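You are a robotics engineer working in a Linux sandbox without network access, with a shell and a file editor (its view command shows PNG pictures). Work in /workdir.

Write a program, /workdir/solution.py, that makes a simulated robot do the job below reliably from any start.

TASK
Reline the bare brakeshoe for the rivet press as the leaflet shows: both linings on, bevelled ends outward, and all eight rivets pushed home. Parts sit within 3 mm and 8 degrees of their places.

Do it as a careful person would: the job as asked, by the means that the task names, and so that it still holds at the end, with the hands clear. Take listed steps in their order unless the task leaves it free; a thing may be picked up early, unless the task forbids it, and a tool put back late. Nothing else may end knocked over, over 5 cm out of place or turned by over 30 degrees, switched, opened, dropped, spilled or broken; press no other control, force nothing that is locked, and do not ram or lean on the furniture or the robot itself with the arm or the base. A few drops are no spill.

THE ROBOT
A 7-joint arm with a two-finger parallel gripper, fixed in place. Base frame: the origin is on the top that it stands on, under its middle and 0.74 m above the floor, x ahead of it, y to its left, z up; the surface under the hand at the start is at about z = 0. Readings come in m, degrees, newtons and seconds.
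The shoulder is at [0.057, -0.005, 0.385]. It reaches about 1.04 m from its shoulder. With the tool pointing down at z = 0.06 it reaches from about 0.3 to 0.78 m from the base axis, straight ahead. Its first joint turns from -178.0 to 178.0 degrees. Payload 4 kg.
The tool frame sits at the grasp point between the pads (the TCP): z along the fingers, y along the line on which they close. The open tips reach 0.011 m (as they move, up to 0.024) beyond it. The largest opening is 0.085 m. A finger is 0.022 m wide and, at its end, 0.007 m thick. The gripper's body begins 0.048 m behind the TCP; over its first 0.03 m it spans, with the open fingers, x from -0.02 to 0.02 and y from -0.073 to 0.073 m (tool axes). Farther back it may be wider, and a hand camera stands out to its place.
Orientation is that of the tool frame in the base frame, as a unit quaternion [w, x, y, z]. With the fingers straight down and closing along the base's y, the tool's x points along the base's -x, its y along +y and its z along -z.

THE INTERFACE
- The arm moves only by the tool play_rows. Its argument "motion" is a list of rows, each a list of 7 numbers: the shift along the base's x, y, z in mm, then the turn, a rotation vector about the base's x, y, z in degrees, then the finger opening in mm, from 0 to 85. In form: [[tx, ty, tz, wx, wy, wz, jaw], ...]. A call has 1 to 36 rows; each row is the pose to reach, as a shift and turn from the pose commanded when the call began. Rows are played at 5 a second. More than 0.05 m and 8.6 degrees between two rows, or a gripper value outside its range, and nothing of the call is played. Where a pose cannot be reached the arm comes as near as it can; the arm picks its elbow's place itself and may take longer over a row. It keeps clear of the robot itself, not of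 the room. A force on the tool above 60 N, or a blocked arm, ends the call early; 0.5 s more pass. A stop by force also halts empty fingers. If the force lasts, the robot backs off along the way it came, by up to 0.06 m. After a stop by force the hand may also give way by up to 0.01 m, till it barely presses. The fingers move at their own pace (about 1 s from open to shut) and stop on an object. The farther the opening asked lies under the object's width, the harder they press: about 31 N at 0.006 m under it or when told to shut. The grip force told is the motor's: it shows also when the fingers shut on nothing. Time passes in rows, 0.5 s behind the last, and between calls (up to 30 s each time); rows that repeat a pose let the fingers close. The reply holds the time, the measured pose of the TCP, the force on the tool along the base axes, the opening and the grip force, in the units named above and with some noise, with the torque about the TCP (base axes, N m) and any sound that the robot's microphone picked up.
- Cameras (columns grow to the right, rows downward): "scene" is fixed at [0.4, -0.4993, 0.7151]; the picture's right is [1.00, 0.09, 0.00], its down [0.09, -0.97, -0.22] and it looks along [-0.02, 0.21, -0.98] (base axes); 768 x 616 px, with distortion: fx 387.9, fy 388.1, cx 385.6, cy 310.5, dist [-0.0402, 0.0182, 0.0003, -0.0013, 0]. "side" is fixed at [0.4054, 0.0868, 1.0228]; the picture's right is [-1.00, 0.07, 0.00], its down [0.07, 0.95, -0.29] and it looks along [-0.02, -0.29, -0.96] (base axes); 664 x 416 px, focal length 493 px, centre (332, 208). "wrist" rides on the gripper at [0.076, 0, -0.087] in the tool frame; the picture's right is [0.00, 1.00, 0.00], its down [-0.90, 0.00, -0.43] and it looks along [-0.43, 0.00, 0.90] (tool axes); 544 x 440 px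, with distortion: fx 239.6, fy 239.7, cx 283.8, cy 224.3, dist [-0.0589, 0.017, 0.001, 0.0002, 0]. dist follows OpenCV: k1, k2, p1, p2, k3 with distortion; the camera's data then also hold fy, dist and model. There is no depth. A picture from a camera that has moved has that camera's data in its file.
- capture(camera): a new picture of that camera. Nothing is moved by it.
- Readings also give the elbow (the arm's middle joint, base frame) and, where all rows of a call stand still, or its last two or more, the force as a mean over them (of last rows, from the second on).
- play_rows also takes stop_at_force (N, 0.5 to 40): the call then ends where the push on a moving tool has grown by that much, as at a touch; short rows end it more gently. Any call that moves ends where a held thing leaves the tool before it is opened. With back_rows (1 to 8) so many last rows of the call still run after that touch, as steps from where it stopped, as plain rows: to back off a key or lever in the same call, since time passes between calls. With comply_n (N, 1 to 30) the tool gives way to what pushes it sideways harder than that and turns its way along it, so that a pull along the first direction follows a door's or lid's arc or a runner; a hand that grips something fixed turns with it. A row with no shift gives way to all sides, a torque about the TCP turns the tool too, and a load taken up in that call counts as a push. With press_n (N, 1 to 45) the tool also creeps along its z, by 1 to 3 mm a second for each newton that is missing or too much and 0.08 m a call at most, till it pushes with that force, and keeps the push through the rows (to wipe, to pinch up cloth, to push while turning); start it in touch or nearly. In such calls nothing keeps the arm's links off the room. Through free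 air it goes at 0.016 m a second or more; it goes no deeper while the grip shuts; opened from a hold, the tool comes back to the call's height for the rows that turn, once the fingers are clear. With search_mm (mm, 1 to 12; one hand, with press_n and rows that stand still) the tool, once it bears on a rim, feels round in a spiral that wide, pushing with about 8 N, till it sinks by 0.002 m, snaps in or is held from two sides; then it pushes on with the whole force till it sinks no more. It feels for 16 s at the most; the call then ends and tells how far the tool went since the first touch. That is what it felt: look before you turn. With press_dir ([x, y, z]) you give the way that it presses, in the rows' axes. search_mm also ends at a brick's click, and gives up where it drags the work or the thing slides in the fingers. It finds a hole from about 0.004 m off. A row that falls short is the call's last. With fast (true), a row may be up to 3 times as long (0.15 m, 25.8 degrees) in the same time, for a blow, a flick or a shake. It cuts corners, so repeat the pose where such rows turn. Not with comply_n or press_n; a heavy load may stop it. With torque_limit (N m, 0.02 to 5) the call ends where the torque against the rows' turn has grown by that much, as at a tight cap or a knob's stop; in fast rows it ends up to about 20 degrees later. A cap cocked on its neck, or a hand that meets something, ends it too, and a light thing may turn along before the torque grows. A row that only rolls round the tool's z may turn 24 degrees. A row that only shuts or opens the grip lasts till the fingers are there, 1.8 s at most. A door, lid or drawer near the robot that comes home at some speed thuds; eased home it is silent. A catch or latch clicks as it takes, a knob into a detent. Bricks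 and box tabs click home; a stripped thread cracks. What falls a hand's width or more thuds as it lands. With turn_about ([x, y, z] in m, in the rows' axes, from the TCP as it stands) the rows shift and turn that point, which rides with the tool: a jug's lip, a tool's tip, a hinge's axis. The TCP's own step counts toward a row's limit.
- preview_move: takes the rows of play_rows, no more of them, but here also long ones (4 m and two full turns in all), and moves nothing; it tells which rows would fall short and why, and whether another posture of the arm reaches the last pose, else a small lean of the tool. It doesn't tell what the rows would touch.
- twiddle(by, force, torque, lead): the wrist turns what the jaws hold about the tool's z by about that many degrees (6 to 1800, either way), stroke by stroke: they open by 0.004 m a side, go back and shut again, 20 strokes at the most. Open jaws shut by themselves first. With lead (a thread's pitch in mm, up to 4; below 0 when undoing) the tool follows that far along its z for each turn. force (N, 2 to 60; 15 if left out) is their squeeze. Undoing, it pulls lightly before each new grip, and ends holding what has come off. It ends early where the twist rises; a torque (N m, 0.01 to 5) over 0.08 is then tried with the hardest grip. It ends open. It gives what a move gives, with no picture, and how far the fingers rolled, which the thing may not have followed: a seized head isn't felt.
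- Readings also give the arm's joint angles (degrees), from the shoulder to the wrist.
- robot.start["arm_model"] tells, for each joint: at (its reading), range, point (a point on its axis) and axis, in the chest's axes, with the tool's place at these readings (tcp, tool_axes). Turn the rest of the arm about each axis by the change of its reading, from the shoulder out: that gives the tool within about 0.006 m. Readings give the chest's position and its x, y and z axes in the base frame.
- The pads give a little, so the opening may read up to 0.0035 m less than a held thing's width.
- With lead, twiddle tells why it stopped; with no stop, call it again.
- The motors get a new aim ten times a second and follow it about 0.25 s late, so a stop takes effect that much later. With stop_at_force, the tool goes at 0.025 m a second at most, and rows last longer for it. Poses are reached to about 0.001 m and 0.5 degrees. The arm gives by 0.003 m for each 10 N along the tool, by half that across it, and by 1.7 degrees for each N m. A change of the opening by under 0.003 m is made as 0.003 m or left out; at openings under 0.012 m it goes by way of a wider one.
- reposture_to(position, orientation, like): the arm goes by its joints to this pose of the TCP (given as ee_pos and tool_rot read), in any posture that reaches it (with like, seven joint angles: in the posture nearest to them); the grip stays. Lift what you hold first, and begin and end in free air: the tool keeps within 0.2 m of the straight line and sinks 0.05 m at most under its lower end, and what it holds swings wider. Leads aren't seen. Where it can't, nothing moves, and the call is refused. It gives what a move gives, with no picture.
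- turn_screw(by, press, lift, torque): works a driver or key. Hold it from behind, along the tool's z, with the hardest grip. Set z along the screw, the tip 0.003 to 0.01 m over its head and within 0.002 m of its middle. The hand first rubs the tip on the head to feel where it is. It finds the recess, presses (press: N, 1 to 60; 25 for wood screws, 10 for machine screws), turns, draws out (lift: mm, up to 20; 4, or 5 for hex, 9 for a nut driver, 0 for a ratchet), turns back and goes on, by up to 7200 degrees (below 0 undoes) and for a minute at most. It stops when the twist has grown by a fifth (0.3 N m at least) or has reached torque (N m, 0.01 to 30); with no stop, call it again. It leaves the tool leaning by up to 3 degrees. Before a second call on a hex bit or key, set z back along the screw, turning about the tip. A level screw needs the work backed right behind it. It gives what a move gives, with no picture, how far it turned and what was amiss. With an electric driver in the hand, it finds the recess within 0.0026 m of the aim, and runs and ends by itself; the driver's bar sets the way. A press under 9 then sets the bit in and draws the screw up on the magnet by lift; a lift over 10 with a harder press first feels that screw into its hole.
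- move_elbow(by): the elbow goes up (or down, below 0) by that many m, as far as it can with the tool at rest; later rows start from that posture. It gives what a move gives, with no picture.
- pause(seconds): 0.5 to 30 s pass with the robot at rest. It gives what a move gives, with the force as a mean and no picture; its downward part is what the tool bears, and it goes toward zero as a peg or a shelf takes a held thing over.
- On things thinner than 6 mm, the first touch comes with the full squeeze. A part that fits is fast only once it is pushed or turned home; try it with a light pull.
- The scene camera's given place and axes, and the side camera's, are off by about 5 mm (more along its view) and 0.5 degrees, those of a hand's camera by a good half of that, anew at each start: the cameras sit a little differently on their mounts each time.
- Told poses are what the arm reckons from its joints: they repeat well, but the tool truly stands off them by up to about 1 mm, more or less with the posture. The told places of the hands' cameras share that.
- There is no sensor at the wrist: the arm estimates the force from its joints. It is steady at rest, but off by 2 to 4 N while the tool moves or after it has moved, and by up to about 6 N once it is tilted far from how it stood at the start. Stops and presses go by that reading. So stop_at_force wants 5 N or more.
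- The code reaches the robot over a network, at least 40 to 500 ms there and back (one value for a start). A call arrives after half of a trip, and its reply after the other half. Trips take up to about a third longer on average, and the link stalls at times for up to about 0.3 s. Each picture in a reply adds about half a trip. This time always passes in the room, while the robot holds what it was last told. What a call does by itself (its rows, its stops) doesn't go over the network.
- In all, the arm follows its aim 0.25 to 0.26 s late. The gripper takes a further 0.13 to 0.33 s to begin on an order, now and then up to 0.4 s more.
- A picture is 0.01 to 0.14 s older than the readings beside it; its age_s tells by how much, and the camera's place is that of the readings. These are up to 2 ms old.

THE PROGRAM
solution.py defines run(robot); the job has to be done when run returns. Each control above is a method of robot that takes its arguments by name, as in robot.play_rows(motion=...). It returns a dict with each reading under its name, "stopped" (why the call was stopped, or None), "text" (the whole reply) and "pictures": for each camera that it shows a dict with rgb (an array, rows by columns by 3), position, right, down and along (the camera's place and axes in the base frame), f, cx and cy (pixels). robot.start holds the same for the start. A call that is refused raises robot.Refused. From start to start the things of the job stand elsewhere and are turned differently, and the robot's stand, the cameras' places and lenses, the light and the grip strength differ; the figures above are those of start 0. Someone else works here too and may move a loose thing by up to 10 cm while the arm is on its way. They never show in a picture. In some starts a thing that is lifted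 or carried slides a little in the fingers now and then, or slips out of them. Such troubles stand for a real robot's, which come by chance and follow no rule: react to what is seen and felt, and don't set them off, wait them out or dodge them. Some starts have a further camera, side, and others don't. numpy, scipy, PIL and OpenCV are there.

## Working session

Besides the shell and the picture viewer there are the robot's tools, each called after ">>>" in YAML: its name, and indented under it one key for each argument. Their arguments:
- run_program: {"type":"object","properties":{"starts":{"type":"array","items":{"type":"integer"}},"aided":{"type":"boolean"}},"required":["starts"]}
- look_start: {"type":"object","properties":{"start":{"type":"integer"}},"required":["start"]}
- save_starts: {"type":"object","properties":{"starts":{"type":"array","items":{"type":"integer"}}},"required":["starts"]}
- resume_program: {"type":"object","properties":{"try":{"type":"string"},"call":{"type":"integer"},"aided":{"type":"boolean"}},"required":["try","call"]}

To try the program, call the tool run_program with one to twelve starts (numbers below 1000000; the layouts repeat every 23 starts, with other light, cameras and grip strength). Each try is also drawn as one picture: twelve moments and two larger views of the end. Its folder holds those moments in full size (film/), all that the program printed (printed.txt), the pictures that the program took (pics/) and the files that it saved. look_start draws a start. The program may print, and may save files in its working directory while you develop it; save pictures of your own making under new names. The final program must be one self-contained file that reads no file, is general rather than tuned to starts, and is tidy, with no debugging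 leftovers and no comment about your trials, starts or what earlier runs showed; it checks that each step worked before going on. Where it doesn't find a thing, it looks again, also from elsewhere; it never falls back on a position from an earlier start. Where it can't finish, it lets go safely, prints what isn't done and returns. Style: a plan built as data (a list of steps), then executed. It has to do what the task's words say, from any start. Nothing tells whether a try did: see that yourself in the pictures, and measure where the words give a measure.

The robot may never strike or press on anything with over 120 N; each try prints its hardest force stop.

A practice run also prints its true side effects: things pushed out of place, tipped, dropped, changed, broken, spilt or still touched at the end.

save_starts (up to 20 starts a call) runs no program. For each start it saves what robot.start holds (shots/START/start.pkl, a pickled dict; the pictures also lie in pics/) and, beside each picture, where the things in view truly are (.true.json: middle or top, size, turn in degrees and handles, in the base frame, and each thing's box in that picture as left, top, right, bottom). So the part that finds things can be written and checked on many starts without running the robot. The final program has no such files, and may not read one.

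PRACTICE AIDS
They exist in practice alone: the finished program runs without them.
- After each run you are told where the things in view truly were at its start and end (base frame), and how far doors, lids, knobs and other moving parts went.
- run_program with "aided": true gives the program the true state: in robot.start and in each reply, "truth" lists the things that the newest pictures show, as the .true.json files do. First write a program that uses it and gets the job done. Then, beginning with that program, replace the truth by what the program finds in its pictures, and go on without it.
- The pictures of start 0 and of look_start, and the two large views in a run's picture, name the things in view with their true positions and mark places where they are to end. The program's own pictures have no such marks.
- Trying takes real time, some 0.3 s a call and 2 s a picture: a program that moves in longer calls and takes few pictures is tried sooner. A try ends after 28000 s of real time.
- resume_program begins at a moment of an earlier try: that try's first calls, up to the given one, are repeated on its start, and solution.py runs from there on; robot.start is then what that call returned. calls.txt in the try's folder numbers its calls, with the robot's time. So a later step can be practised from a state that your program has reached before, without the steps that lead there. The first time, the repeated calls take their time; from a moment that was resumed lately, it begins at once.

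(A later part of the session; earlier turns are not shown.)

```bash
cd /workdir && cat src/60_bench.py
```

```text
# ---------------------------------------------------------------- the loose parts

@dataclass
class Grip:
    """How a part sits in the hand. A rough grip only serves to move it to where it can be taken well."""
    pose: np.ndarray
    width: float
    drawback: float
    rough: bool = False
    on_floor: bool = False
    play: float = 11

    @property
    def opening(self):
        return self.width + self.play

    def tool(self, part_pose):
        return part_pose @ inv(self.pose)


def between_pads(width, lean, across, depth):
    """A pose in the tool's frame: leaning about the closing line, off the pads' middle, this far over their lower corner."""
    behind = (depth - (PAD_HALF - abs(across)) * sin(abs(lean))) / cos(lean)
    return shift(across, 0, tip_reach(width) - behind) @ turn(y=180 + lean)


def spun(pose):
    return [pose @ turn(z=spin) for spin in range(0, 360, 12)]


class Lining:
    name, width = "lining", 2 * HALF_WIDTH
    body = np.array([at(along_lining(*place)) for place in
                     cloud(np.linspace(-LINING_ARC, LINING_ARC, 17), np.linspace(-HALF_WIDTH, HALF_WIDTH, 8))])
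    hull = np.r_[body * (1.03, 1.08, 1), body * (1, 1.08, 1) - 10 * UP]

    def __init__(self, pose):
        self.pose = pose

    def alike(self):
        return [self.pose]

    def grips(self):
        """Across its width. In a good grip the pads end short of its inner face, so that they miss the shoe."""
        for lean, spin in itertools.product(range(-36, 37, 6), (0, 180)):
            for along in (0, -5, 5, -10, 10):
                pose = between_pads(self.width, lean, 0.18 * lean, 7.5) @ turn(z=spin) @ inv(along_lining(along))
                yield Grip(pose, self.width, abs(lean) / 15 + 3 * ramp(lean, 15, 36) + abs(along) / 6)
            for roll in (-10, 10):
                pose = between_pads(self.width, lean, 0.1 * lean, 13) @ turn(x=roll) @ turn(z=spin)
                yield Grip(pose, self.width, abs(lean) / 15 + 2, rough=True)

    def stops(self, spots):
        """Where it may be put down for a new grip."""
        return [Lining(spot @ shift(z=LINING_RISE) @ turn(z=yaw)) for spot in spots for yaw in (0, 180)]

    def refit(self, view, tint, guess):
        """Its pose by a picture from close by, and whether that shows it."""
        pose, support = fit_edges([view], LINING_EDGES, guess, (4, 4, 2, 2, 2, 3))
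        return pose, support > 0.6

    def refit_held(self, view, tint, guess):
        """The same in the fingers, where it may have slid or swung."""
        fits = []
        for slide, lean in itertools.product((0, -7, 7, -14, 14), (0, -8, 8, -16, 16, -24, 24)):
            start = guess @ turn(y=lean) @ shift(x=slide)
            fits.append(fit_edges([view], LINING_EDGES, start, (5, 1, 3, 2, 8, 1), (8, 6, 4, 3, 2, 1.5)))
            if fits[-1][1] > 0.78:
                break
        pose, support = best_of(fits)
        return pose, support > 0.55


class Rivet:
    name, width, length = "rivet", 2 * HEAD_RADIUS, HEAD_HALF + SHANK_END
    body = hull = np.vstack(RIVET_HULLS)[::3]

    def __init__(self, pose):
        self.tilt = angle_between(axis(pose), UP)
        self.stands, self.lies = self.tilt < 45, 45 <= self.tilt < 135
        self.pose = shift(*at(pose)) @ turn(z=bearing(axis(pose))) @ turn(y=self.tilt) if self.lies else pose

    def alike(self):
        return [self.pose] if self.lies else spun(self.pose)

    def grips(self):
        """Across its head, best with the shank leaning into the camera's view; by the shank if it is head down."""
        if self.stands:
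            for lean, drawback in ((22, 0), (16, 0.4), (28, 0.4), (34, 1), (40, 2), (8, 3), (0, 5)):
                yield Grip(between_pads(self.width, lean, min(0.25 * lean, 6), 5.5 + lean / 30), self.width, drawback)
        elif self.lies:
            for (pose, width, drawback), spin, play in itertools.product(self.floor_holds(), (0, 180), (11, 6)):
                yield Grip(turn(z=spin) @ pose @ turn(y=self.tilt), width, drawback + spin / 90 + (11 - play) / 2, True, True, play)
        else:
            for lean in (-40, -25, 0, 25, 40):
                pose = between_pads(2 * SHANK_RADIUS, lean, 0, 9) @ turn(y=180) @ shift(z=13)
                yield Grip(pose, 2 * SHANK_RADIUS, 0, rough=True)

    def floor_holds(self):
        """Pose, width and drawback for a rivet on its side: across its head, across its shank, or from end to end."""
        depth, shank = HEAD_RADIUS - 0.5, 2 * SHANK_RADIUS
        for lean, across in [(lean, 7 * np.sign(lean)) for lean in (-45, -38, -30, -15, 0, 15, 30)] + [(0, -7), (0, 7)]:
            yield between_pads(self.width, lean, across, depth), self.width, abs(across) / 10
            yield between_pads(self.length, lean, across, depth) @ turn(z=90) @ shift(x=10), self.length, 5 + abs(lean) / 15
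        for lean, overlap in itertools.product((0, -10), (9, 15)):
            yield between_pads(shank, lean, -PAD_HALF, depth) @ shift(x=SHANK_END - overlap), shank, 4 - overlap / 10

    def stops(self, spots):
        """Where it may be put down for a new grip: on its end if possible, else so that it comes to lie."""
        on_side = [lying(at(spot), bearing(spot[:3, 0]) + yaw) for spot in spots for yaw in (0, 180)]
        if self.stands or self.lies:
            return [Rivet(pose) for pose in [standing(at(spot)) for spot in spots] + on_side]
        return [Rivet(pose) for pose in [pose @ turn(y=30) for pose in on_side] + [head_down(at(spot)) for spot in spots]]

    def refit(self, view, tint, guess):
        """Its pose by a picture from close by, and whether that shows it."""
        pose, _, support = fit_rivet([Brass(view, tint)], guess, (0.1, 4, 4, 10, 0.1, 0) if self.lies else (4, 4, 0.05, 0, 0, 0))
        return pose, support > 0.35

    def refit_held(self, view, tint, guess):
        """The same in the fingers, where it may have slid or swung. The head's top is left out, as it mirrors the light."""
        pose, from_beside = guess, angle_between(axis(guess), at(view.camera) - at(guess)) > 66
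        for last in (False, False, True):
            steady = from_beside or last and angle_between(axis(pose), axis(guess)) < 6
            maps = [Brass(view.without([carry(pose, RIVET_TOP)]), tint, glints=False)]
            pose, _, support = fit_rivet(maps, guess, (3, 1, 0, 2, 0 if steady else 5, 0))
        return pose, support > 0.4


def same(part, other):
    return part.name == other.name and near(part.pose, other.pose, 0.9 * part.width)


def tip_corners(gap):
    return cloud((-PAD_HALF, PAD_HALF), (-gap / 2, gap / 2), (tip_reach(gap),))


def protrusion(grip):
    """How far a held rivet's end stands out beyond the finger tips."""
    return SHANK_END + carry(inv(grip.pose), tip_corners(grip.width))[:, 2].min()


# ---------------------------------------------------------------- keeping clear

def hand_boxes(gap):
    """The hand as boxes in the tool's frame: low corner, high corner, the margin wanted round it."""
    tip, half = tip_reach(gap), gap / 2
    links = max(half + 31, 56)
    boxes = [(-20, -links, -62, 20, links, tip - 37, 4),
             (-20, -70, -100, 20, 70, -62, 5),
             (-42, -42, -200, 42, 42, -80, 10),
             (-70, -70, -400, 70, 70, -200, 20),
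             (40, -22, -130, 103, 22, -76, 8),
             (-68, -25, -135, -35, 25, -85, 8),
             (0, -48, -178, 80, 48, -135, 10)]
    for thickness, low, high, margin in ((7.5, tip - 15, tip, 0), (14, tip - 38, tip - 15, 1)):
        boxes += [(-PAD_HALF, y, low, PAD_HALF, y + thickness, high, margin) for y in (half, -half - thickness)]
    return np.array(boxes)


def pedestal_points():
    """The plate that the robot stands on, its first link and the camera mast."""
    plate = cloud(np.linspace(-115, 115, 13), np.linspace(-115, 220, 19), (100,))
    posts = [cylinder(radius, z, z + 30, 12) + (x, y, 0)
             for x, y, radius in ((SHOULDER[0], 0, 55), (-50, 160, 45)) for z in range(110, 440, 60)]
    return np.vstack([plate] + posts)


SHOE_HULLS = [carry(SHOE_AXIS, on_arc(*cloud((SHOE_RADIUS - 4, LINING_RADIUS + 2), (angle, angle + 12), (-29, 29)).T))
              for angle in range(-48, 48, 12)]


def fixture_points():
    """The lined shoe, the rivet holders and the board's rim, in the board's frame."""
    shoe = carry(SHOE_AXIS, on_arc(LINING_RADIUS, *cloud(np.linspace(-54, 54, 45), np.linspace(-22, 22, 5)).T))
    holders = [ring + circle_edge(RING_RADIUS, 12)[:, :3] for ring in RINGS]
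    rim = [cloud(np.arange(-BOARD_X, BOARD_X, 5), BOARD_Y, (BOARD_TOP,)), cloud((-BOARD_X, BOARD_X), np.arange(*BOARD_Y, 5), (BOARD_TOP,))]
    return np.vstack([shoe] + holders + rim)


def fence_points():
    """Behind the leaflet's top and beyond the bench's far corner the room is unknown, so the hand keeps out."""
    heights = np.arange(20, 700, 40)
    return np.r_[cloud(np.arange(-470, 800, 30), (380,), heights), cloud((-470,), np.arange(200, 380, 30), heights)]


def floor_height(points):
    """The height of the table, board or cradle plate under points of the board's frame."""
    x, y = abs(points[..., 0]), points[..., 1]
    on_board = (x < BOARD_X) & (y > BOARD_Y[0]) & (y < BOARD_Y[1])
    return np.where((x < CRADLE_X) & (abs(y) < CRADLE_Y), CRADLE_TOP, BOARD_TOP * on_board)


def lifted(tool, height):
    """The pose raised as steeply as it can be without moving along the closing line."""
    closing = tool[:3, 1]
    return shift(*unit(UP - closing * closing[2]) * height) @ tool


CUBE = cloud((0, 1), (0, 1), (0, 1))


@dataclass
class Move:
    """How to take a part, and where to put it down if it needs a new grip on its way."""
    cost: float
    part: object
    grip: Grip
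    tool: np.ndarray
    stop: object = None


class Space:
    """The room that the hand has among the things on the bench, and the choice of poses in it."""

    def __init__(self, board, things, failed, heading):
        self.board, self.failed, self.heading = board, failed, heading
        self.things = np.vstack([np.empty((0, 3))] + things)
        self.points = np.vstack([pedestal_points(), carry(board, np.r_[fixture_points(), fence_points()]), self.things])

    def room(self, tool, boxes):
        """The room that each box has beyond its margin."""
        local = carry(inv(tool), self.points)
        local = local[(abs(local[:, :2]) < 140).all(1)].T
        low, high = boxes[:, :3], boxes[:, 3:6]
        beyond = np.maximum(low[..., None] - local, local - high[..., None])
        room = (np.sqrt((np.maximum(beyond, 0) ** 2).sum(1)) + np.minimum(beyond.max(1), 0)).min(1, initial=50)
        corners = carry(inv(self.board) @ tool, low[:, None] + (high - low)[:, None] * CUBE)
        return np.minimum(room, (corners[..., 2] - floor_height(corners)).min(1) + FLOOR_DOUBT) - boxes[:, 6]

    def effort(self, tools):
        """What speaks against these poses: strain, lean, a long turn, and having failed there before."""
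        failures = sum(near(tools[0], pose, 45, 22) for pose in self.failed)
        lean, twist = angle_between(axis(tools[0]), -UP), abs(winding(tools[0]) - self.heading)
        return max(map(strain, tools)) + lean / 40 + twist / 200 + 2 * failures ** 2

    def easiest(self, choices, gap):
        """The cost and the value of the best choice. Each is a drawback, the poses that it needs and a value."""
        boxes, best = hand_boxes(gap), (np.inf, None)
        costs = [drawback + self.effort(tools) for drawback, tools, _ in choices]
        for cost, (_, tools, value) in sorted(zip(costs, choices), key=lambda pair: pair[0]):
            if cost >= best[0]:
                break
            room = np.min([self.room(tool, boxes) for tool in tools], 0)
            cost += 2 * (ramp(-room, -12, 0) ** 2).sum()
            if room.min() > 0 and cost < best[0]:
                best = cost, value
        return best

    def picks(self, part):
        """For each grip that the part can be taken with, the easiest way to do so."""
        moves = []
        for grip in part.grips():
            choices = [(grip.drawback, (tool, lifted(tool, STANDOFF)), tool) for tool in map(grip.tool, part.alike())]
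            cost, tool = self.easiest(choices, grip.opening)
            if tool is not None:
                moves.append(Move(cost, part, grip, tool))
        return moves

    def placing(self, grip, targets):
        """The cost of bringing a held part to the easiest of these poses, and that pose."""
        return self.easiest([(0, (tool, lifted(tool, STANDOFF)), tool @ grip.pose) for tool in map(grip.tool, targets)], grip.opening)

    def free_spots(self, part):
        """Empty places on the board between the shoe and the leaflet."""
        spots = [self.board @ shift(x, 112, BOARD_TOP) for x in (0, -70, 70, -140, 140)]
        size = norm(part.body).max() + 20
        return [spot for spot in spots if norm((self.things - at(spot))[:, :2]).min(initial=size) >= min(size, 75)]

    def plan(self, part, goal, stops):
        """The first move on a part's way, with at most so many stops. The goal gives the end poses that suit a grip."""
        picks = self.picks(part)

        def cheapest(targets):
            moves = [replace(pick, cost=pick.cost + self.placing(pick.grip, targets(pick.grip))[0]) for pick in picks]
            return min((move for move in moves if move.cost < np.inf), key=lambda move: move.cost, default=None)

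        direct = cheapest(goal)
        if direct or not stops:
            return direct
        for stop in part.stops(self.free_spots(part)):
            first = cheapest(lambda grip: stop.alike())
            onward = first and self.plan(stop, goal, stops - 1)
            if onward:
                return replace(first, cost=first.cost + onward.cost + 5, stop=stop)
        return None

    def viewpoint(self, mount, target, distance, side, slant, heading=None):
        """A pose from which the wrist camera sees a point, as nearly as may be from this bearing and slant."""
        wished = turn(z=side) @ turn(y=slant)
        for stray in (0, 12, 25, 40):
            choices = []
            for way, spin, pitch in itertools.product(range(0, 360, 60 if stray else 360), range(0, 360, 20), (0, 10, 20)):
                back = axis(wished @ turn(z=way) @ turn(y=stray))
                tool = turn(z=spin) @ POINT_DOWN
                tool = turn(*swing(axis(tool @ mount @ turn(x=pitch)), -back)) @ tool
                tool = shift(*(target + back * distance - at(tool @ mount))) @ tool
                astray = 0 if heading is None else abs(wrap(spin - heading))
                choices.append((astray / 20 + abs(pitch - 10) / 40, (tool, shift(z=-15) @ tool), tool))
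            tool = self.easiest(choices, WIDE_OPEN)[1]
            if tool is not None:
                return tool
        return None
```

```bash
cd /workdir && cat src/70_job.py
```

```text
# ---------------------------------------------------------------- the job

LEFT, RIGHT = -1, 1
SIDE_NAMES = {LEFT: "left", RIGHT: "right"}

# A sight is a point of the board's frame, the camera's distance, bearing and slant from it, and maybe the hand's heading.
SHOE_SIGHTS = [((-40, 0, 80), 200, 180, 20, 180), ((0, 0, 80), 190, 90, 20, 90),
               ((30, 0, 80), 200, 45, 15, 30), ((0, 0, 80), 200, -90, 5, 90)]
SEARCH_AREAS = np.r_[cloud((-290, 0, 290), (-140, 110)), cloud((-470, 470), (-120, 110))]
AREA_HALF = 190

# Where a rivet's end is tried, one after the other, round the place at which its hole is seen.
FEELS = [(0, 0), (1.6, 0), (-1.6, 0), (0, 1.4), (0, -1.4), (3.2, 0), (-3.2, 0), (1.8, 1.4), (1.8, -1.4), (-1.8, 1.4), (-1.8, -1.4)]


def area_sights(x, y):
    side = 1 if x > 0 else -1
    return [((x - 15 * side, y - 110, 20), 240, 90 + 30 * side, 15), ((x, y + 40, 20), 230, 90, 10),
            ((x, y + 40, 20), 230, 90 + 90 * side, 30), ((x, y + 20, 20), 230, -90 - 30 * side, 25)]


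def lining_sights(side):
    return [(at(lining_seat(side)) * (0.8, 1, 1), 190, way * (90 - 20 * side), 22) for way in (1, -1)]


def misfit(lining, side):
    """How far the bores of a lining (in the board's frame) stand beside the shoe's holes, and how far over them."""
    offsets = np.array([at(inv(lining_seat(side) @ bore) @ lining @ bore) for bore in BORES])
    return norm(offsets[:, :2]).max(), abs(offsets[:, 2]).max()


class Job:
    def __init__(self, robot):
        self.arm = Arm(robot)
        self.home = self.goal = self.arm.tool
        self.board = self.tint = None
        self.held = self.grip = None
        self.clutter, self.loose, self.failed = [], [], []
        self.bench_views = []
        self.laid = {}
        self.done = set()

    # Getting about

    def space(self, without=None):
        things = [carry(part.pose, part.body) for part in self.loose if part is not without]
        return Space(self.board, self.clutter + things, self.failed, self.arm.heading())

    def on_board(self, pose):
        return at(inv(self.board) @ pose)

    def free_path(self, goal):
        """The lowest route to a pose that keeps the hand and its load clear."""
        space, boxes = self.space(), hand_boxes(max(self.arm.gap, self.arm.jaw))
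        if self.held:
            load = carry(self.grip.pose, self.held.body)
            boxes = np.vstack([boxes, np.r_[load.min(0), load.max(0), 9]])
        wanted = np.minimum(np.minimum(space.room(self.arm.aim, boxes), space.room(goal, boxes)) - 3, 15)
        for level in range(110, 351, 30):
            path = self.arm.route(goal, level)
            if all((space.room(tool, boxes) >= wanted).all() for tool in path):
                break
        return path

    def travel(self, goal):
        self.arm.raise_elbow()
        self.goal, path = goal, self.free_path(goal)
        if self.arm.twisted() and not near(self.arm.aim, goal, 60, 45) or not self.arm.can_follow(path):
            if not self.arm.follow(self.free_path(aloft(self.arm.aim))) and self.arm.stopped:
                raise Setback(self.arm.stopped)
            self.arm.unwind(aloft(goal))
            path = self.free_path(goal)
        self.arm.go(path)

    def see(self, sights):
        """Pictures from those of the sights to which the camera can be brought."""
        views, yaw = [], bearing(self.board[:3, 0])
        self.arm.jaw = WIDE_OPEN
        for point, distance, side, slant, *heading in sights:
            tool = self.space().viewpoint(self.arm.mount, carry(self.board, point), distance, yaw + side, slant, *np.add(heading, yaw))
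            if tool is not None:
                self.travel(tool)
                views.append(self.arm.look())
        return views

    # Finding things

    def bare(self, views):
        """The pictures without what covers the shoe."""
        hulls = [carry(self.board @ pose, Lining.hull) for pose in self.laid.values()]
        if self.held:
            hulls.append(carry(self.arm.tool @ self.grip.pose, self.held.hull))
        return [view.without(hulls) for view in views]

    def brass(self, views):
        return [Brass(view, self.tint) for view in views]

    def note_clutter(self, views):
        self.bench_views = (self.bench_views + views)[-16:]
        leaflet = leaflet_points(self.bench_views, self.board, self.tint)
        self.clutter = [leaflet if len(leaflet) else self.clutter[0], cloth_points(self.bench_views, self.board)]

    def find_shoe(self):
        """Finds the shoe roughly in all cameras, then finely from close by."""
        if self.board is not None:
            self.travel(self.home)
        for aside in (0, 25, -25):
            self.arm.move(turn(z=aside) @ self.home, 40)
            overview = [self.arm.look(name) for name in self.arm.cameras]
            for self.board in shoe_guesses(overview, (300, 0), 750, 8):
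                wide_leaflet = on_leaflet(np.arange(-BOARD_X, BOARD_X + 1, 20), np.arange(0, 320, 20))
                self.clutter = [carry(self.board @ shift(y=BOARD_Y[1]), wide_leaflet)]
                views = self.see([((0, 0, 60), 300, 90, 3)])
                for guess in shoe_guesses(views, at(self.board), 270, 3)[:1]:
                    self.board = fit_edges(views, SHOE_EDGES, guess, (20, 20, 4, 0.5, 0.5, 5))[0]
                    views += self.see(SHOE_SIGHTS)
                    board, mount, support = calibrate(views, self.board, self.arm.mount)
                    if support > 0.6 - 0.15 * len(self.laid):
                        self.board, self.arm.mount, self.tint = board, mount, board_tint(views, board)
                        self.note_clutter(views)
                        self.clutter.append(cloth_points(views + overview, board))
                        return
                self.travel(self.home)
        raise Setback("the shoe is nowhere to be seen")

    def survey(self, centre):
        """Finds the loose parts round a place of the board's frame."""
        def inside(part, margin):
            return abs(self.on_board(part.pose)[:2] - centre).max() < AREA_HALF + margin

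        def seated(pose):
            radius = norm(at(inv(self.board @ SHOE_AXIS) @ pose))
            return abs(radius - LINING_RADIUS) < 6 and any(near(pose, self.board @ laid, 80) for laid in self.laid.values())

        views = self.see(area_sights(*centre))
        if len(views) < 2:
            return
        linings = [Lining(pose) for pose in find_linings(views) if not seated(pose)]
        maps = self.brass(view.without(SHOE_HULLS) for view in views)
        found = linings + [Rivet(pose) for pose in find_rivets(maps, self.board, centre, AREA_HALF)]
        self.loose = found + [part for part in self.loose if not inside(part, -30) and not any(same(part, new) for new in found)]
        self.note_clutter(views)

    def find_parts(self, side):
        self.survey((295 * side, 60))

    def check_side(self, side):
        """Looks at one half of the shoe, and notes whether its lining and each of its rivets are in place."""
        views = self.see(lining_sights(side))
        if not views:
            raise Setback("the camera can't be brought over the shoe")
        pose, support = fit_lining(views, self.board @ lining_seat(side))
        seen = [Lining(pose)] if support > 0.5 else []
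        board = self.confirm_shoe([view.without([carry(pose, lining.hull) for lining in seen]) for view in views])
        beside, over = misfit(inv(board) @ pose, side)
        riveted = any(Step(Job.insert_rivet, side, bore) in self.done for bore in range(len(BORES)))
        self.loose = [part for part in self.loose if not any(same(part, lining) for lining in seen)]
        if seen and beside < (3 if riveted else 2) and over < 2.8:
            self.laid[side] = inv(self.board) @ pose
            self.done.add(Step(Job.lay_lining, side))
            self.check_bores(side, range(len(BORES)), views)
        else:
            self.laid.pop(side, None)
            self.loose += seen
            self.done -= {step for step in PLAN if step.side == side and step.action is not Job.find_parts}

    def check_bores(self, side, bores, views):
        maps = self.brass(views)
        for bore in bores:
            share = brass_in_bore(maps, self.mouth(side, bore))
            if share is not None and share > 0.4:
                self.done.add(Step(Job.insert_rivet, side, bore))
            elif share is not None:
                self.done -= {Step(Job.insert_rivet, side, bore), Step(Job.push_rivet, side, bore)}

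    def confirm_shoe(self, views):
        """The board's pose as these pictures show it; the known one if they show little of it."""
        board, support = fit_edges(self.bare(views), SHOE_EDGES, self.board, (3, 3, 0.1, 0.02, 0.02, 0.5), (4, 3, 2, 1.5))
        if support < 0.2:
            raise Setback("the shoe is not where it was")
        return board if support > 0.55 else self.board

    def confirm_lining(self, side, view):
        """Takes the pose of a lining on the shoe anew from a picture."""
        pose, support = fit_edges([view], LINING_EDGES, self.board @ self.laid[side], (3, 3, 1.5, 0.5, 0.5, 1), (5, 4, 3, 2, 1.5))
        if support < 0.5 or misfit(inv(self.board) @ pose, side)[0] > 4:
            raise Setback("the lining is not where it was")
        self.laid[side] = inv(self.board) @ pose

    def mouth(self, side, bore):
        return self.board @ self.laid[side] @ BORES[bore]

    # Handling

    def choose(self, kind, side, goal):
        """The easiest move with a part of this kind: one on the shoe, else one from this side. Searches if need be."""
        def rank(part):
            x, _, z = self.on_board(part.pose)
            return z < 60, x * side < -CRADLE_X

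        last_place = self.on_board(self.failed[-1])[:2] if self.failed else (295 * side, 60)
        for area in [None, *sorted(SEARCH_AREAS, key=lambda area: norm(area - last_place))]:
            if area is not None:
                self.survey(area)
            parts = [part for part in self.loose if isinstance(part, kind)]
            for _, group in itertools.groupby(sorted(parts, key=rank), rank):
                moves = [self.space(part).plan(part, goal, 3) for part in group]
                if any(moves):
                    return min(filter(None, moves), key=lambda move: move.cost)
        raise Setback(f"no {kind.name} is within reach")

    def check_load(self):
        if abs(self.arm.gap - self.grip.width) > 3.5:
            raise Setback(f"the {self.held.name} is not in the fingers as it should be")

    def pick_up(self, move):
        arm, part, grip = self.arm, move.part, move.grip
        arm.jaw = grip.opening
        self.travel(lifted(move.tool, STANDOFF))
        pose, found = part.refit(arm.look(), self.tint, move.tool @ grip.pose)
        if not found:
            raise Setback(f"the {part.name} is not where it was")
        tool = grip.tool(pose)
        arm.move(lifted(tool, 18))
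        arm.touch(lifted(tool, -4 if grip.on_floor else 0), 6 if grip.on_floor else 8)
        if not near(arm.aim, tool, 4.5 if grip.on_floor else 2.5):
            raise Setback(f"the fingers met something beside the {part.name}")
        if arm.stopped:
            arm.move(lifted(arm.aim, 0.6))
        arm.grip(max(grip.width - 12, 0))
        self.loose.remove(part)
        self.held, self.grip = part, replace(grip)
        arm.move(lifted(arm.aim, STANDOFF))
        self.check_load()

    def inspect_load(self):
        """Looks at how the held part sits in the fingers. Gives the picture."""
        self.check_load()
        view = self.arm.look()
        heads = [carry(self.mouth(step.side, step.bore), cylinder(BORE_RADIUS + 1.5, -1, 0))
                 for step in self.done if step.action is Job.insert_rivet]
        pose, found = self.held.refit_held(view.without(heads * isinstance(self.held, Rivet)), self.tint, view.tool @ self.grip.pose)
        if not found:
            raise Setback(f"the {self.held.name} has shifted in the fingers")
        self.grip.pose = inv(view.tool) @ pose
        return view

    def bring(self, goal, height):
        """Carries the held part to this height over the easiest of its goal's poses. Gives that pose and a picture."""
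        for _ in range(3):
            target = self.space().placing(self.grip, goal(self.grip))[1]
            if target is None:
                break
            hover = target @ shift(z=height)
            if near(self.arm.aim, self.grip.tool(hover), 20, 25):
                self.arm.move(self.grip.tool(hover))
            else:
                self.travel(self.grip.tool(hover))
            view = self.inspect_load()
            if near(view.tool @ self.grip.pose, hover, 8, 6):
                return target, view
        raise Setback(f"the {self.held.name} can't be placed as it is held")

    def let_go(self, direction=UP):
        self.arm.grip(min(max(self.grip.opening, self.arm.gap + 8), WIDE_OPEN))
        self.held = self.grip = None
        self.arm.move(shift(*direction * STANDOFF) @ self.arm.aim)

    def lower(self, tool, direction=UP):
        """Sets the held part down at about this pose of the tool, by touch."""
        self.arm.move(shift(*direction * 9) @ tool)
        self.arm.touch(shift(*direction * -8) @ tool)
        self.let_go(direction)

    def put_down(self, stop):
        """Puts the held part on the board, and looks at how it has come to rest."""
        if isinstance(stop, Rivet) and not stop.stands:
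            target = self.space().placing(self.grip, stop.alike())[1]
            self.travel(lifted(self.grip.tool(target), STANDOFF))
        else:
            target = self.bring(lambda grip: stop.alike(), STANDOFF)[0]
        self.lower(self.grip.tool(target))
        self.survey(self.on_board(stop.pose)[:2] - (0, 30))

    def fetch(self, kind, side, goal):
        """Gets a part into the hand with a grip that suits the goal."""
        for _ in range(6):
            move = self.choose(kind, side, goal)
            self.pick_up(move)
            if move.stop is None:
                return
            self.put_down(move.stop)
        raise Setback(f"no good grip on a {kind.name} was found")

    # Assembling

    def lay_lining(self, side):
        """Lays a lining on its holes, a hair inward so that it doesn't ride up on the cradle's end stop."""
        def goal(grip):
            return [] if grip.rough else [board @ lining_seat(side) @ along_lining(-0.2)]

        board = self.board
        self.fetch(Lining, side, goal)
        beside = [self.grip.tool(board @ shift(y=y, z=55) @ lining_seat(side)) for y in (-85, 85)]
        lookout = self.space().easiest([(norm(at(tool) - at(self.arm.aim)) / 200, [tool], tool) for tool in beside], WIDE_OPEN)[1]
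        if lookout is not None:
            self.travel(lookout)
            board = self.confirm_shoe([self.inspect_load()])
        seat = self.bring(goal, 16)[0]
        self.lower(self.grip.tool(seat), axis(seat))
        self.check_side(side)
        if side not in self.laid:
            raise Setback("the lining does not lie on its holes")

    def insert_rivet(self, side, bore):
        def goal(grip):
            suits = protrusion(grip) > 10.5 and not grip.rough
            return spun(self.mouth(side, bore) @ shift(z=SHANK_END - 10)) if suits else []

        arm = self.arm
        self.fetch(Rivet, side, goal)
        for feel in FEELS:
            target, view = self.bring(goal, 24)
            in_bore = inv(self.mouth(side, bore)) @ target
            self.confirm_lining(side, view.without([carry(view.tool @ self.grip.pose, Rivet.hull)]))
            to_hole = at(inv(self.laid[side] @ BORES[bore]) @ lining_seat(side) @ BORES[bore])[:2]
            entry = self.mouth(side, bore) @ shift(*to_hole / 2) @ in_bore @ shift(*feel, 10)
            arm.move(self.grip.tool(entry @ shift(z=5)))
            left = arm.touch(self.grip.tool(entry @ shift(z=1.5 - protrusion(self.grip))))
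            self.check_load()
            if left < 2.5:
                return self.let_go(axis(entry))
            arm.move(self.grip.tool(entry @ shift(z=5)))
        raise Setback("the rivet does not find its hole")

    def push_rivet(self, side, bore):
        """Pushes on the head with shut fingers till they bear on the lining."""
        arm, mouth = self.arm, self.mouth(side, bore)
        tips = [(abs(lean) / 8, between_pads(0, lean, 6 * np.sign(lean), 5 * sin(abs(lean)))) for lean in range(-30, 31, 10)]
        choices = [(drawback, [pose @ shift(z=height) @ inv(tip) for height in (6, STANDOFF)], pose @ inv(tip))
                   for drawback, tip in tips for pose in spun(mouth)]
        tool = self.space().easiest([(drawback + abs(winding(tool) - arm.heading()) / 120, needs, tool)
                                     for drawback, needs, tool in choices], 0)[1]
        if tool is None:
            raise Setback("the rivet's head is out of reach")
        over = shift(*axis(mouth) * STANDOFF) @ tool
        arm.jaw = 0
        self.travel(over)
        for force in (12, 20, 28):
            arm.touch(shift(*axis(mouth) * -12) @ tool, force)
            height = carry(inv(mouth) @ arm.tool, tip_corners(0))[:, 2].min()
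            arm.move(over)
            if height < 2:
                break
        arm.grip(60)
        view = arm.look()
        self.confirm_lining(side, view)
        self.check_bores(side, [bore], [view])
        if height >= 2 or Step(Job.insert_rivet, side, bore) not in self.done:
            raise Setback("the rivet is not home")

    # Setbacks

    def free_hand(self):
        """Backs off, and puts what is still in the fingers down on the board."""
        arm = self.arm
        if self.held and arm.gap < arm.jaw + 2:
            self.held = self.grip = None
        arm.follow(straight(arm.aim, within_reach(lifted(arm.aim, STANDOFF)), 10))
        if self.held:
            space = self.space()
            spots = space.free_spots(self.held) or [self.board @ shift(y=112, z=BOARD_TOP)]
            stops = [pose for stop in self.held.stops(spots) for pose in stop.alike()]
            target = space.placing(self.grip, stops)[1]
            tool = tool_pose(at(spots[0]) + 35 * UP, (0, 0, 0), bearing(spots[0][:3, 0])) if target is None else self.grip.tool(target)
            self.travel(shift(z=40) @ tool)
            arm.touch(shift(z=-15) @ tool)
            self.let_go()

    def recover(self, side):
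        """Frees the hand, and looks again at all that a setback may have changed."""
        places = [self.arm.tool]
        self.failed.append(self.goal)
        self.free_hand()
        if Step(Job.find_shoe) not in self.done:
            return
        if not near(self.arm.tool, places[0], 80):
            places.append(self.arm.tool)
        for place in places:
            self.survey(np.minimum(self.on_board(place)[:2], (np.inf, 80)))
        if norm(self.on_board(places[0])[:2]) < 200:
            self.done.discard(Step(Job.find_shoe))
            self.check_side(side)
            self.done.add(Step(Job.find_shoe))

    def withdraw(self):
        if self.board is not None:
            self.free_hand()
            self.travel(self.home)


@dataclass(frozen=True)
class Step:
    action: object
    side: int = None
    bore: int = None

    def perform(self, job):
        self.action(job, *(value for value in (self.side, self.bore) if value is not None))

    def __str__(self):
        words = [self.action.__name__.replace("_", " "), self.bore is not None and str(self.bore + 1), SIDE_NAMES.get(self.side)]
        return " ".join(filter(None, words))


def make_plan():
    steps = [Step(Job.find_shoe), Step(Job.find_parts, RIGHT), Step(Job.find_parts, LEFT)]
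    for side in (LEFT, RIGHT):
        steps.append(Step(Job.lay_lining, side))
        steps += [Step(action, side, bore) for bore in range(len(BORES)) for action in (Job.insert_rivet, Job.push_rivet)]
    return steps + [Step(Job.check_side, RIGHT), Step(Job.check_side, LEFT)]


PLAN = make_plan()
TRIES = 5


def run(robot):
    job, tries, troubled = Job(robot), Counter(), False
    while (todo := [step for step in PLAN if step not in job.done]) and tries[todo[0]] < TRIES:
        step = todo[0]
        try:
            if troubled:
                troubled = False
                job.recover(step.side)
            else:
                step.perform(job)
                job.done.add(step)
        except (Setback, robot.Refused) as setback:
            print(f"{step}: {setback}")
            tries[step] += 1
            troubled = True
    for _ in range(TRIES):
        try:
            job.withdraw()
            break
        except (Setback, robot.Refused) as setback:
            print(f"withdraw: {setback}")
    print("Not done: " + ", ".join(map(str, todo)) if todo else "The shoe is relined.")
```

```bash
cd /workdir && cat src/20_view.py src/30_shoe.py
```

```text
# ---------------------------------------------------------------- pictures

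class View:
    """A picture with its camera's lens and pose; for the wrist camera also the hand's state."""

    def __init__(self, picture, tool=None, gap=None, mount=None):
        self.rgb = np.asarray(picture["rgb"], np.float32)
        self.focus = np.array([picture["f"], picture.get("fy", picture["f"])])
        self.centre = np.array([picture["cx"], picture["cy"]]) - 0.5
        self.dist = np.array(picture.get("dist", np.zeros(5)), float)
        self.tool, self.gap = tool, gap
        self.camera = told_camera(picture)
        self.open = np.zeros(self.rgb.shape[:2], np.float32)
        self.open[3:-3, 3:-3] = 1
        if tool is not None:
            self.seat(mount)

    def seat(self, mount):
        """Places the camera on the hand, and blanks what the gripper hides."""
        self.camera = self.tool @ mount
        self.open[3:-3, 3:-3] = 1
        self.open = self.without(carry(self.tool, hull) for hull in finger_hulls(self.gap)).open

    def without(self, hulls):
        """The picture with these convex things blanked."""
        view = copy.copy(self)
        view.open = self.open.copy()
        for hull in hulls:
            cv2.fillConvexPoly(view.open, cv2.convexHull(np.round(self.project(hull)).astype(np.int32)), 0)
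        return view

    def project(self, points, camera=None):
        camera = self.camera if camera is None else camera
        local = (points - at(camera)) @ camera[:3, :3]
        depth = np.maximum(local[..., 2], 1)
        x, y = np.clip(local[..., 0] / depth, -9, 9), np.clip(local[..., 1] / depth, -9, 9)
        r2 = np.minimum(x * x + y * y, 4)
        k1, k2, p1, p2, k3 = self.dist
        gain = 1 + r2 * (k1 + r2 * (k2 + r2 * k3))
        bent = (x * gain + 2 * p1 * x * y + p2 * (r2 + 2 * x * x), y * gain + p1 * (r2 + 2 * y * y) + 2 * p2 * x * y)
        return np.stack(bent, -1) * self.focus + self.centre

    def rays(self, pixels):
        """The slopes of the pixels' rays in the camera's frame."""
        return cv2.undistortPoints(((pixels - self.centre) / self.focus)[:, None], np.eye(3), self.dist)[:, 0]

    def read(self, layer, points):
        """A layer's values at these points, and whether the picture shows them."""
        pixels = self.project(points)
        return sample(layer, pixels), sample(self.open, pixels) > 0.99

    def blueness(self):
        red, _, blue = cv2.split(cv2.GaussianBlur(self.rgb, (0, 0), 1))
        return (blue - red) / (blue + red + 10)

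    def tints(self):
        """For each pixel its yellowness, its redness and its brightness."""
        red, green, blue = cv2.split(np.log(cv2.GaussianBlur(self.rgb, (0, 0), 0.8) + 8))
        return np.dstack([green - blue, red - green, green])

    def lightness(self):
        return np.log(self.rgb.mean(2) + 10)


def told_camera(picture):
    pose = shift(*np.array(picture["position"]) * 1000)
    left, _, right = np.linalg.svd(np.c_[picture["right"], picture["down"], picture["along"]])
    pose[:3, :3] = left @ right
    return pose


def finger_hulls(gap):
    """Corners of the convex pieces of the gripper that the wrist camera sees."""
    tip, half = tip_reach(gap), gap / 2
    hulls = [cloud((-22, 22), (-75, 75), (-75, -46))]
    for side in (-1, 1):
        pieces = (cloud((-11.5, 11.5), (half - 0.3, half + 8.5), (tip - 40, tip + 1)),
                  cloud((-9, 9), (half, half + 16), (tip - 40, tip - 3)),
                  np.r_[cloud((-16, 16), (half, half + 22), (tip - 50, tip - 35)),
                        cloud((-21, 21), (4, 75), (-70, -60)),
                        cloud((-16, 16), (half + 36,), (tip - 42,))])
        hulls += [piece * (1, side, 1) for piece in pieces]
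    return hulls


def sample(layer, pixels):
    if layer.ndim == 3:
        return np.stack([sample(layer[..., k], pixels) for k in range(layer.shape[2])], -1)
    return ndimage.map_coordinates(layer, [pixels[..., 1], pixels[..., 0]], order=1, mode="nearest")


def vote(views, layers, points):
    """The mean of the layers at these points over the pictures that show them, and the number of those."""
    values, seen = np.array([view.read(layer, points) for view, layer in zip(views, layers)]).swapaxes(0, 1)
    return (values * seen).sum(0) / np.maximum(seen.sum(0), 1), seen.sum(0)


def ramp(value, low, high):
    return np.clip((value - low) / (high - low), 0, 1)


def disc(width):
    return cv2.getStructuringElement(cv2.MORPH_ELLIPSE, (width, width))


def prominence(layer, width):
    """How far spots that are narrower than this stand out from all round them."""
    ground = cv2.erode(layer, disc(width))
    for _ in range(2 * width):
        ground = np.minimum(cv2.dilate(ground, np.ones((3, 3))), layer)
    return layer - ground


def specks(layer, width):
    """The layer without its patches that are longer than this."""
    _, labels, stats, _ = cv2.connectedComponentsWithStats((layer > 0.15).astype(np.uint8))
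    return layer * (stats[:, 2:4].max(1) <= width)[labels]


def peaks(score, spacing, least):
    """The cells of the local maxima of a map, best first."""
    cells = np.argwhere((score == ndimage.maximum_filter(score, spacing)) & (score > least))
    return sorted(map(tuple, cells), key=lambda cell: -score[cell])


# ---------------------------------------------------------------- edge models
# A model is an array with one row for each edge point: its place, its tangent, the normal of
# its face, and how squarely (a cosine) that face has to be seen for the edge to count.

def edge(points, tangents, normals, facing):
    points, tangents, normals = np.broadcast_arrays(points, tangents, normals)
    return np.c_[points, tangents, normals, np.full(len(points), facing)]


def line_edge(a, b, count, normal, facing=0.3):
    a, b = np.array(a, float), np.array(b, float)
    return edge(np.linspace(a, b, count + 2)[1:-1], unit(b - a), normal, facing)


def arc_edge(radius, first, last, y, count):
    angles = np.linspace(first, last, count)
    return edge(on_arc(radius, angles, y), on_arc(1, angles + 90, 0), on_arc(1, angles, 0), 0.35)


def circle_edge(radius, count, facing=0.45):
    angles = np.arange(count) * 360 / count
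    spokes = np.c_[cos(angles), sin(angles), 0 * angles]
    return edge(spokes * radius, np.cross(UP, spokes), UP, facing)


def posed(pose, model):
    rotation = pose[:3, :3].T
    return np.c_[carry(pose, model[:, :3]), model[:, 3:6] @ rotation, model[:, 6:9] @ rotation, model[:, 9]]


def cradle_model():
    edges = []
    for a in (-1, 1):
        edges.append(line_edge((a * CRADLE_X, -CRADLE_Y, CRADLE_TOP), (a * CRADLE_X, CRADLE_Y, CRADLE_TOP), 16, UP))
        edges += [line_edge((a * CRADLE_X, b, CRADLE_TOP), (a * 100, b, CRADLE_TOP), 9, UP) for b in (-CRADLE_Y, CRADLE_Y)]
    return np.vstack(edges)


def shoe_model():
    edges = [posed(SHOE_AXIS, arc_edge(SHOE_RADIUS, -42, 42, y, 50)) for y in (-HALF_WIDTH, HALF_WIDTH)]
    for side, bore in itertools.product((-1, 1), BORES):
        edges.append(posed(lining_seat(side) @ bore @ shift(z=SHOE_RADIUS - LINING_RADIUS), circle_edge(HOLE_RADIUS, 14)))
    return np.vstack(edges + [cradle_model()])


def lining_model():
    slope = on_arc(1, LINING_ARC + 18, 0)
    ends = [(LINING_RADIUS, -LINING_ARC, on_arc(1, -LINING_ARC, 0)), (BEVEL_RADIUS, BEVEL_END, slope)]
    edges = [line_edge(on_arc(radius, angle, -HALF_WIDTH), on_arc(radius, angle, HALF_WIDTH), 20, normal, 0.15)
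             for radius, angle, normal in ends]
    for y in (-HALF_WIDTH, HALF_WIDTH):
        edges.append(arc_edge(LINING_RADIUS, 1 - LINING_ARC, BEVEL_START - 0.5, y, 30))
        edges.append(line_edge(on_arc(LINING_RADIUS, BEVEL_START, y), on_arc(BEVEL_RADIUS, LINING_ARC, y), 6, slope, 0.15))
    outline = posed(shift(z=-LINING_RADIUS), np.vstack(edges))
    return np.vstack([outline] + [posed(bore, circle_edge(BORE_RADIUS, 18, 0.4)) for bore in BORES])


def pad_model(gap):
    """The pale side faces of the two finger pads, in the tool's frame."""
    tip, edges = tip_reach(gap), []
    for side in (-1, 1):
        inner, outer = side * (gap / 2 + 1.3), side * (gap / 2 + 6.7)
        edges += [line_edge((PAD_HALF, y, tip), (PAD_HALF, y, tip - PAD_LENGTH), 14, (1, 0, 0)) for y in (inner, outer)]
        edges.append(line_edge((PAD_HALF, inner, tip - PAD_LENGTH), (PAD_HALF, outer, tip - PAD_LENGTH), 8, (1, 0, 0)))
    return np.vstack(edges)


SHOE_EDGES, LINING_EDGES = shoe_model(), lining_model()


@dataclass
class Match:
    """Where a picture shows edges near those of a model."""
    rows: np.ndarray
    pixels: np.ndarray
    across: np.ndarray
    expected: int

    def misses(self, view, points, camera=None):
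        return ((view.project(points[self.rows], camera) - self.pixels) * self.across).sum(1)


def match_edges(view, model, reach):
    """Looks for a colour step within reach (pixels) of each visible point of a posed model."""
    pixels = view.project(model[:, :3])
    faces = (unit(at(view.camera) - model[:, :3]) * model[:, 6:9]).sum(1) > model[:, 9]
    rows = np.flatnonzero(faces & (sample(view.open, pixels) > 0.99))
    pixels = pixels[rows]
    along = unit(view.project(model[rows, :3] + 0.3 * model[rows, 3:6]) - pixels)
    across = along[:, ::-1] * (-1, 1)
    offsets = np.arange(-reach - 1.5, reach + 1.6, 0.5)
    line = pixels[:, None] + across[:, None] * offsets[:, None]
    colours = sum(sample(view.rgb, line + k * along[:, None]) for k in (-0.6, 0.6)) / 2
    steps = norm(colours[:, 4:] - colours[:, :-4])
    offsets, before, step, after = offsets[3:-3], steps[:, :-2], steps[:, 1:-1], steps[:, 2:]
    crest = (step >= before) & (step > after) & (step > 7) & (sample(view.open, line[:, 3:-3]) > 0.99)
    best = (crest * step * np.exp(-0.5 * (offsets / reach) ** 2)).argmax(1)
    pick = np.arange(len(rows)), best
    offset = offsets[best] + 0.25 * (before - after)[pick] / np.minimum((before - 2 * step + after)[pick], -1e-6)
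    found = crest[pick]
    return Match(rows[found], (pixels + across * offset[:, None])[found], across[found], len(rows))


def settle(misses, change, slack, tolerance):
    """A few robust Gauss-Newton steps; slack is how far each unknown may stray from zero."""
    slack = np.maximum(np.array(slack, float), 1e-4)
    error = misses(change)
    slopes = np.stack([(misses(change + step) - error) / 0.01 for step in np.eye(len(change)) * 0.01], 1)
    step = np.zeros(len(change))
    for _ in range(6):
        weighted = slopes.T / (1 + ((error + slopes @ step) / tolerance) ** 2)
        step = -np.linalg.solve(weighted @ slopes + np.diag(slack ** -2), weighted @ error + change / slack ** 2)
    return change + step


def best_of(fits):
    """The best of several fits; each begins with its pose and its merit."""
    return max(fits, key=lambda fit: fit[1], default=(None, 0))


def edge_support(views, model):
    """The share of a posed model's edges that the pictures confirm."""
    matches = [match_edges(view, model, 1.5) for view in views]
    misses = np.concatenate([match.misses(view, model[:, :3]) for view, match in zip(views, matches)])
    return np.exp(-0.5 * (misses / 0.7) ** 2).sum() / max(sum(match.expected for match in matches), len(model) / 3)


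def fit_edges(views, model, guess, slack, reaches=(6, 4, 3, 2, 1.5)):
    """Fits a model's pose to pictures. Gives the pose and its support."""
    change = np.zeros(6)

    def misses(trial):
        points = carry(nudge(guess, trial), model[:, :3])
        return np.concatenate([match.misses(view, points) for view, match in zip(views, matches)])

    for reach in reaches:
        matches = [match_edges(view, posed(nudge(guess, change), model), reach) for view in views]
        change = settle(misses, change, slack, reach / 4)
    return nudge(guess, change), edge_support(views, posed(nudge(guess, change), model))


# ---------------------------------------------------------------- finding the shoe

def pattern_mean(maps, points, yaw, cell):
    """For each cell, the mean over a turned pattern of points round it; there is a map for each height."""
    offsets = np.round(carry(turn(z=yaw), points)[:, :2] / cell).astype(int)
    return sum(np.roll(maps[z], -offset, (0, 1)) for offset, z in zip(offsets, points[:, 2])) / len(points)


def shoe_guesses(views, centre, span, cell):
    """Likely board poses, best first: a dark arch on a blue plate with wood all round."""
    rim = np.r_[cloud(np.linspace(-135, 135, 8), (-38, 38), (CRADLE_TOP,)), cloud((-141, 141), (-25, 0, 25), (CRADLE_TOP,))]
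    around = np.r_[cloud(np.linspace(-140, 140, 6), (-62, 62), (BOARD_TOP,)), cloud((-168, 168), (-35, 0, 35), (BOARD_TOP,))]
    arch = np.round(carry(SHOE_AXIS, on_arc(SHOE_RADIUS, *cloud((-36, -22, -7, 7, 22, 36), (-19, 19)).T)))
    steps = np.arange(-span, span + 1, cell)
    floor = grid(centre[0] + steps, centre[1] + steps, (0,))[:, :, 0]
    yaws = np.arange(0, 180, 3)
    scores = np.zeros((len(yaws),) + floor.shape[:2], np.float32)
    for view in views:
        blueness, lightness = view.blueness(), view.lightness()
        wood = ramp(-blueness, 0.03, 0.13)
        dark = ramp(np.average(lightness, weights=wood + 1e-6) - lightness, 0, 0.4) * ramp(-blueness, -0.15, -0.05)
        patterns = []
        for layer, points in ((ramp(blueness, 0.05, 0.18), rim), (wood, around), (dark, arch)):
            patterns.append(({z: np.prod(view.read(layer, floor + z * UP), 0) for z in set(points[:, 2])}, points))
        for score, yaw in zip(scores, yaws):
            blue_rim, wood_around, dark_arch = (pattern_mean(maps, points, yaw, cell) for maps, points in patterns)
            score += blue_rim * wood_around ** 3 * dark_arch
    guesses = []
    for cell_index in peaks(scores.max(0), round(150 / cell), 0.05)[:3]:
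        board = shift(*floor[cell_index]) @ turn(z=yaws[scores.argmax(0)[cell_index]])
        guesses.append(board if at(inv(board))[1] < 0 else board @ turn(z=180))
    return guesses


def calibrate(views, board, mount):
    """Fits the board's pose, the wrist camera's seat and the arm's small errors to the bare shoe and the finger pads."""
    slack = [20, 20, 0.7, 0, 0, 5] + [3, 3, 5, 0.3, 0.3, 0.3] + [0.3] * 3 * len(views)
    board = shift(*at(board)[:2]) @ turn(z=bearing(board[:3, 0]))
    pads = [posed(view.tool, pad_model(view.gap)) for view in views]
    change = np.zeros(len(slack))
    for view in views:
        view.seat(mount)

    def models(trial):
        shoes = [posed(shift(*error) @ nudge(board, trial[:6]), SHOE_EDGES) for error in trial[12:].reshape(-1, 3)]
        return [np.vstack([shoe, pad]) if reach < 4 else shoe for shoe, pad in zip(shoes, pads)]

    def misses(trial):
        return np.concatenate([match.misses(view, model[:, :3], view.tool @ nudge(mount, trial[6:12]))
                               for view, model, match in zip(views, models(trial), matches)])

    for reach in (12, 10, 8, 6, 4, 3, 3, 2, 1.5, 1.5):
        matches = [match_edges(view, model, reach) for view, model in zip(views, models(change))]
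        change = settle(misses, change, slack, reach / 4)
        for view in views:
            view.seat(nudge(mount, change[6:12]))
    support = (abs(misses(change)) < 1).sum() / max(1, sum(match.expected for match in matches))
    return nudge(board, change[:6]), nudge(mount, change[6:12]), support


def board_tint(views, board):
    """The colour of the board behind the shoe."""
    wood = carry(board, cloud(np.arange(-200, 200, 8), np.arange(70, 170, 8), (BOARD_TOP,)))
    return np.median(np.vstack([tints[seen] for tints, seen in (view.read(view.tints(), wood) for view in views)]), 0)
```

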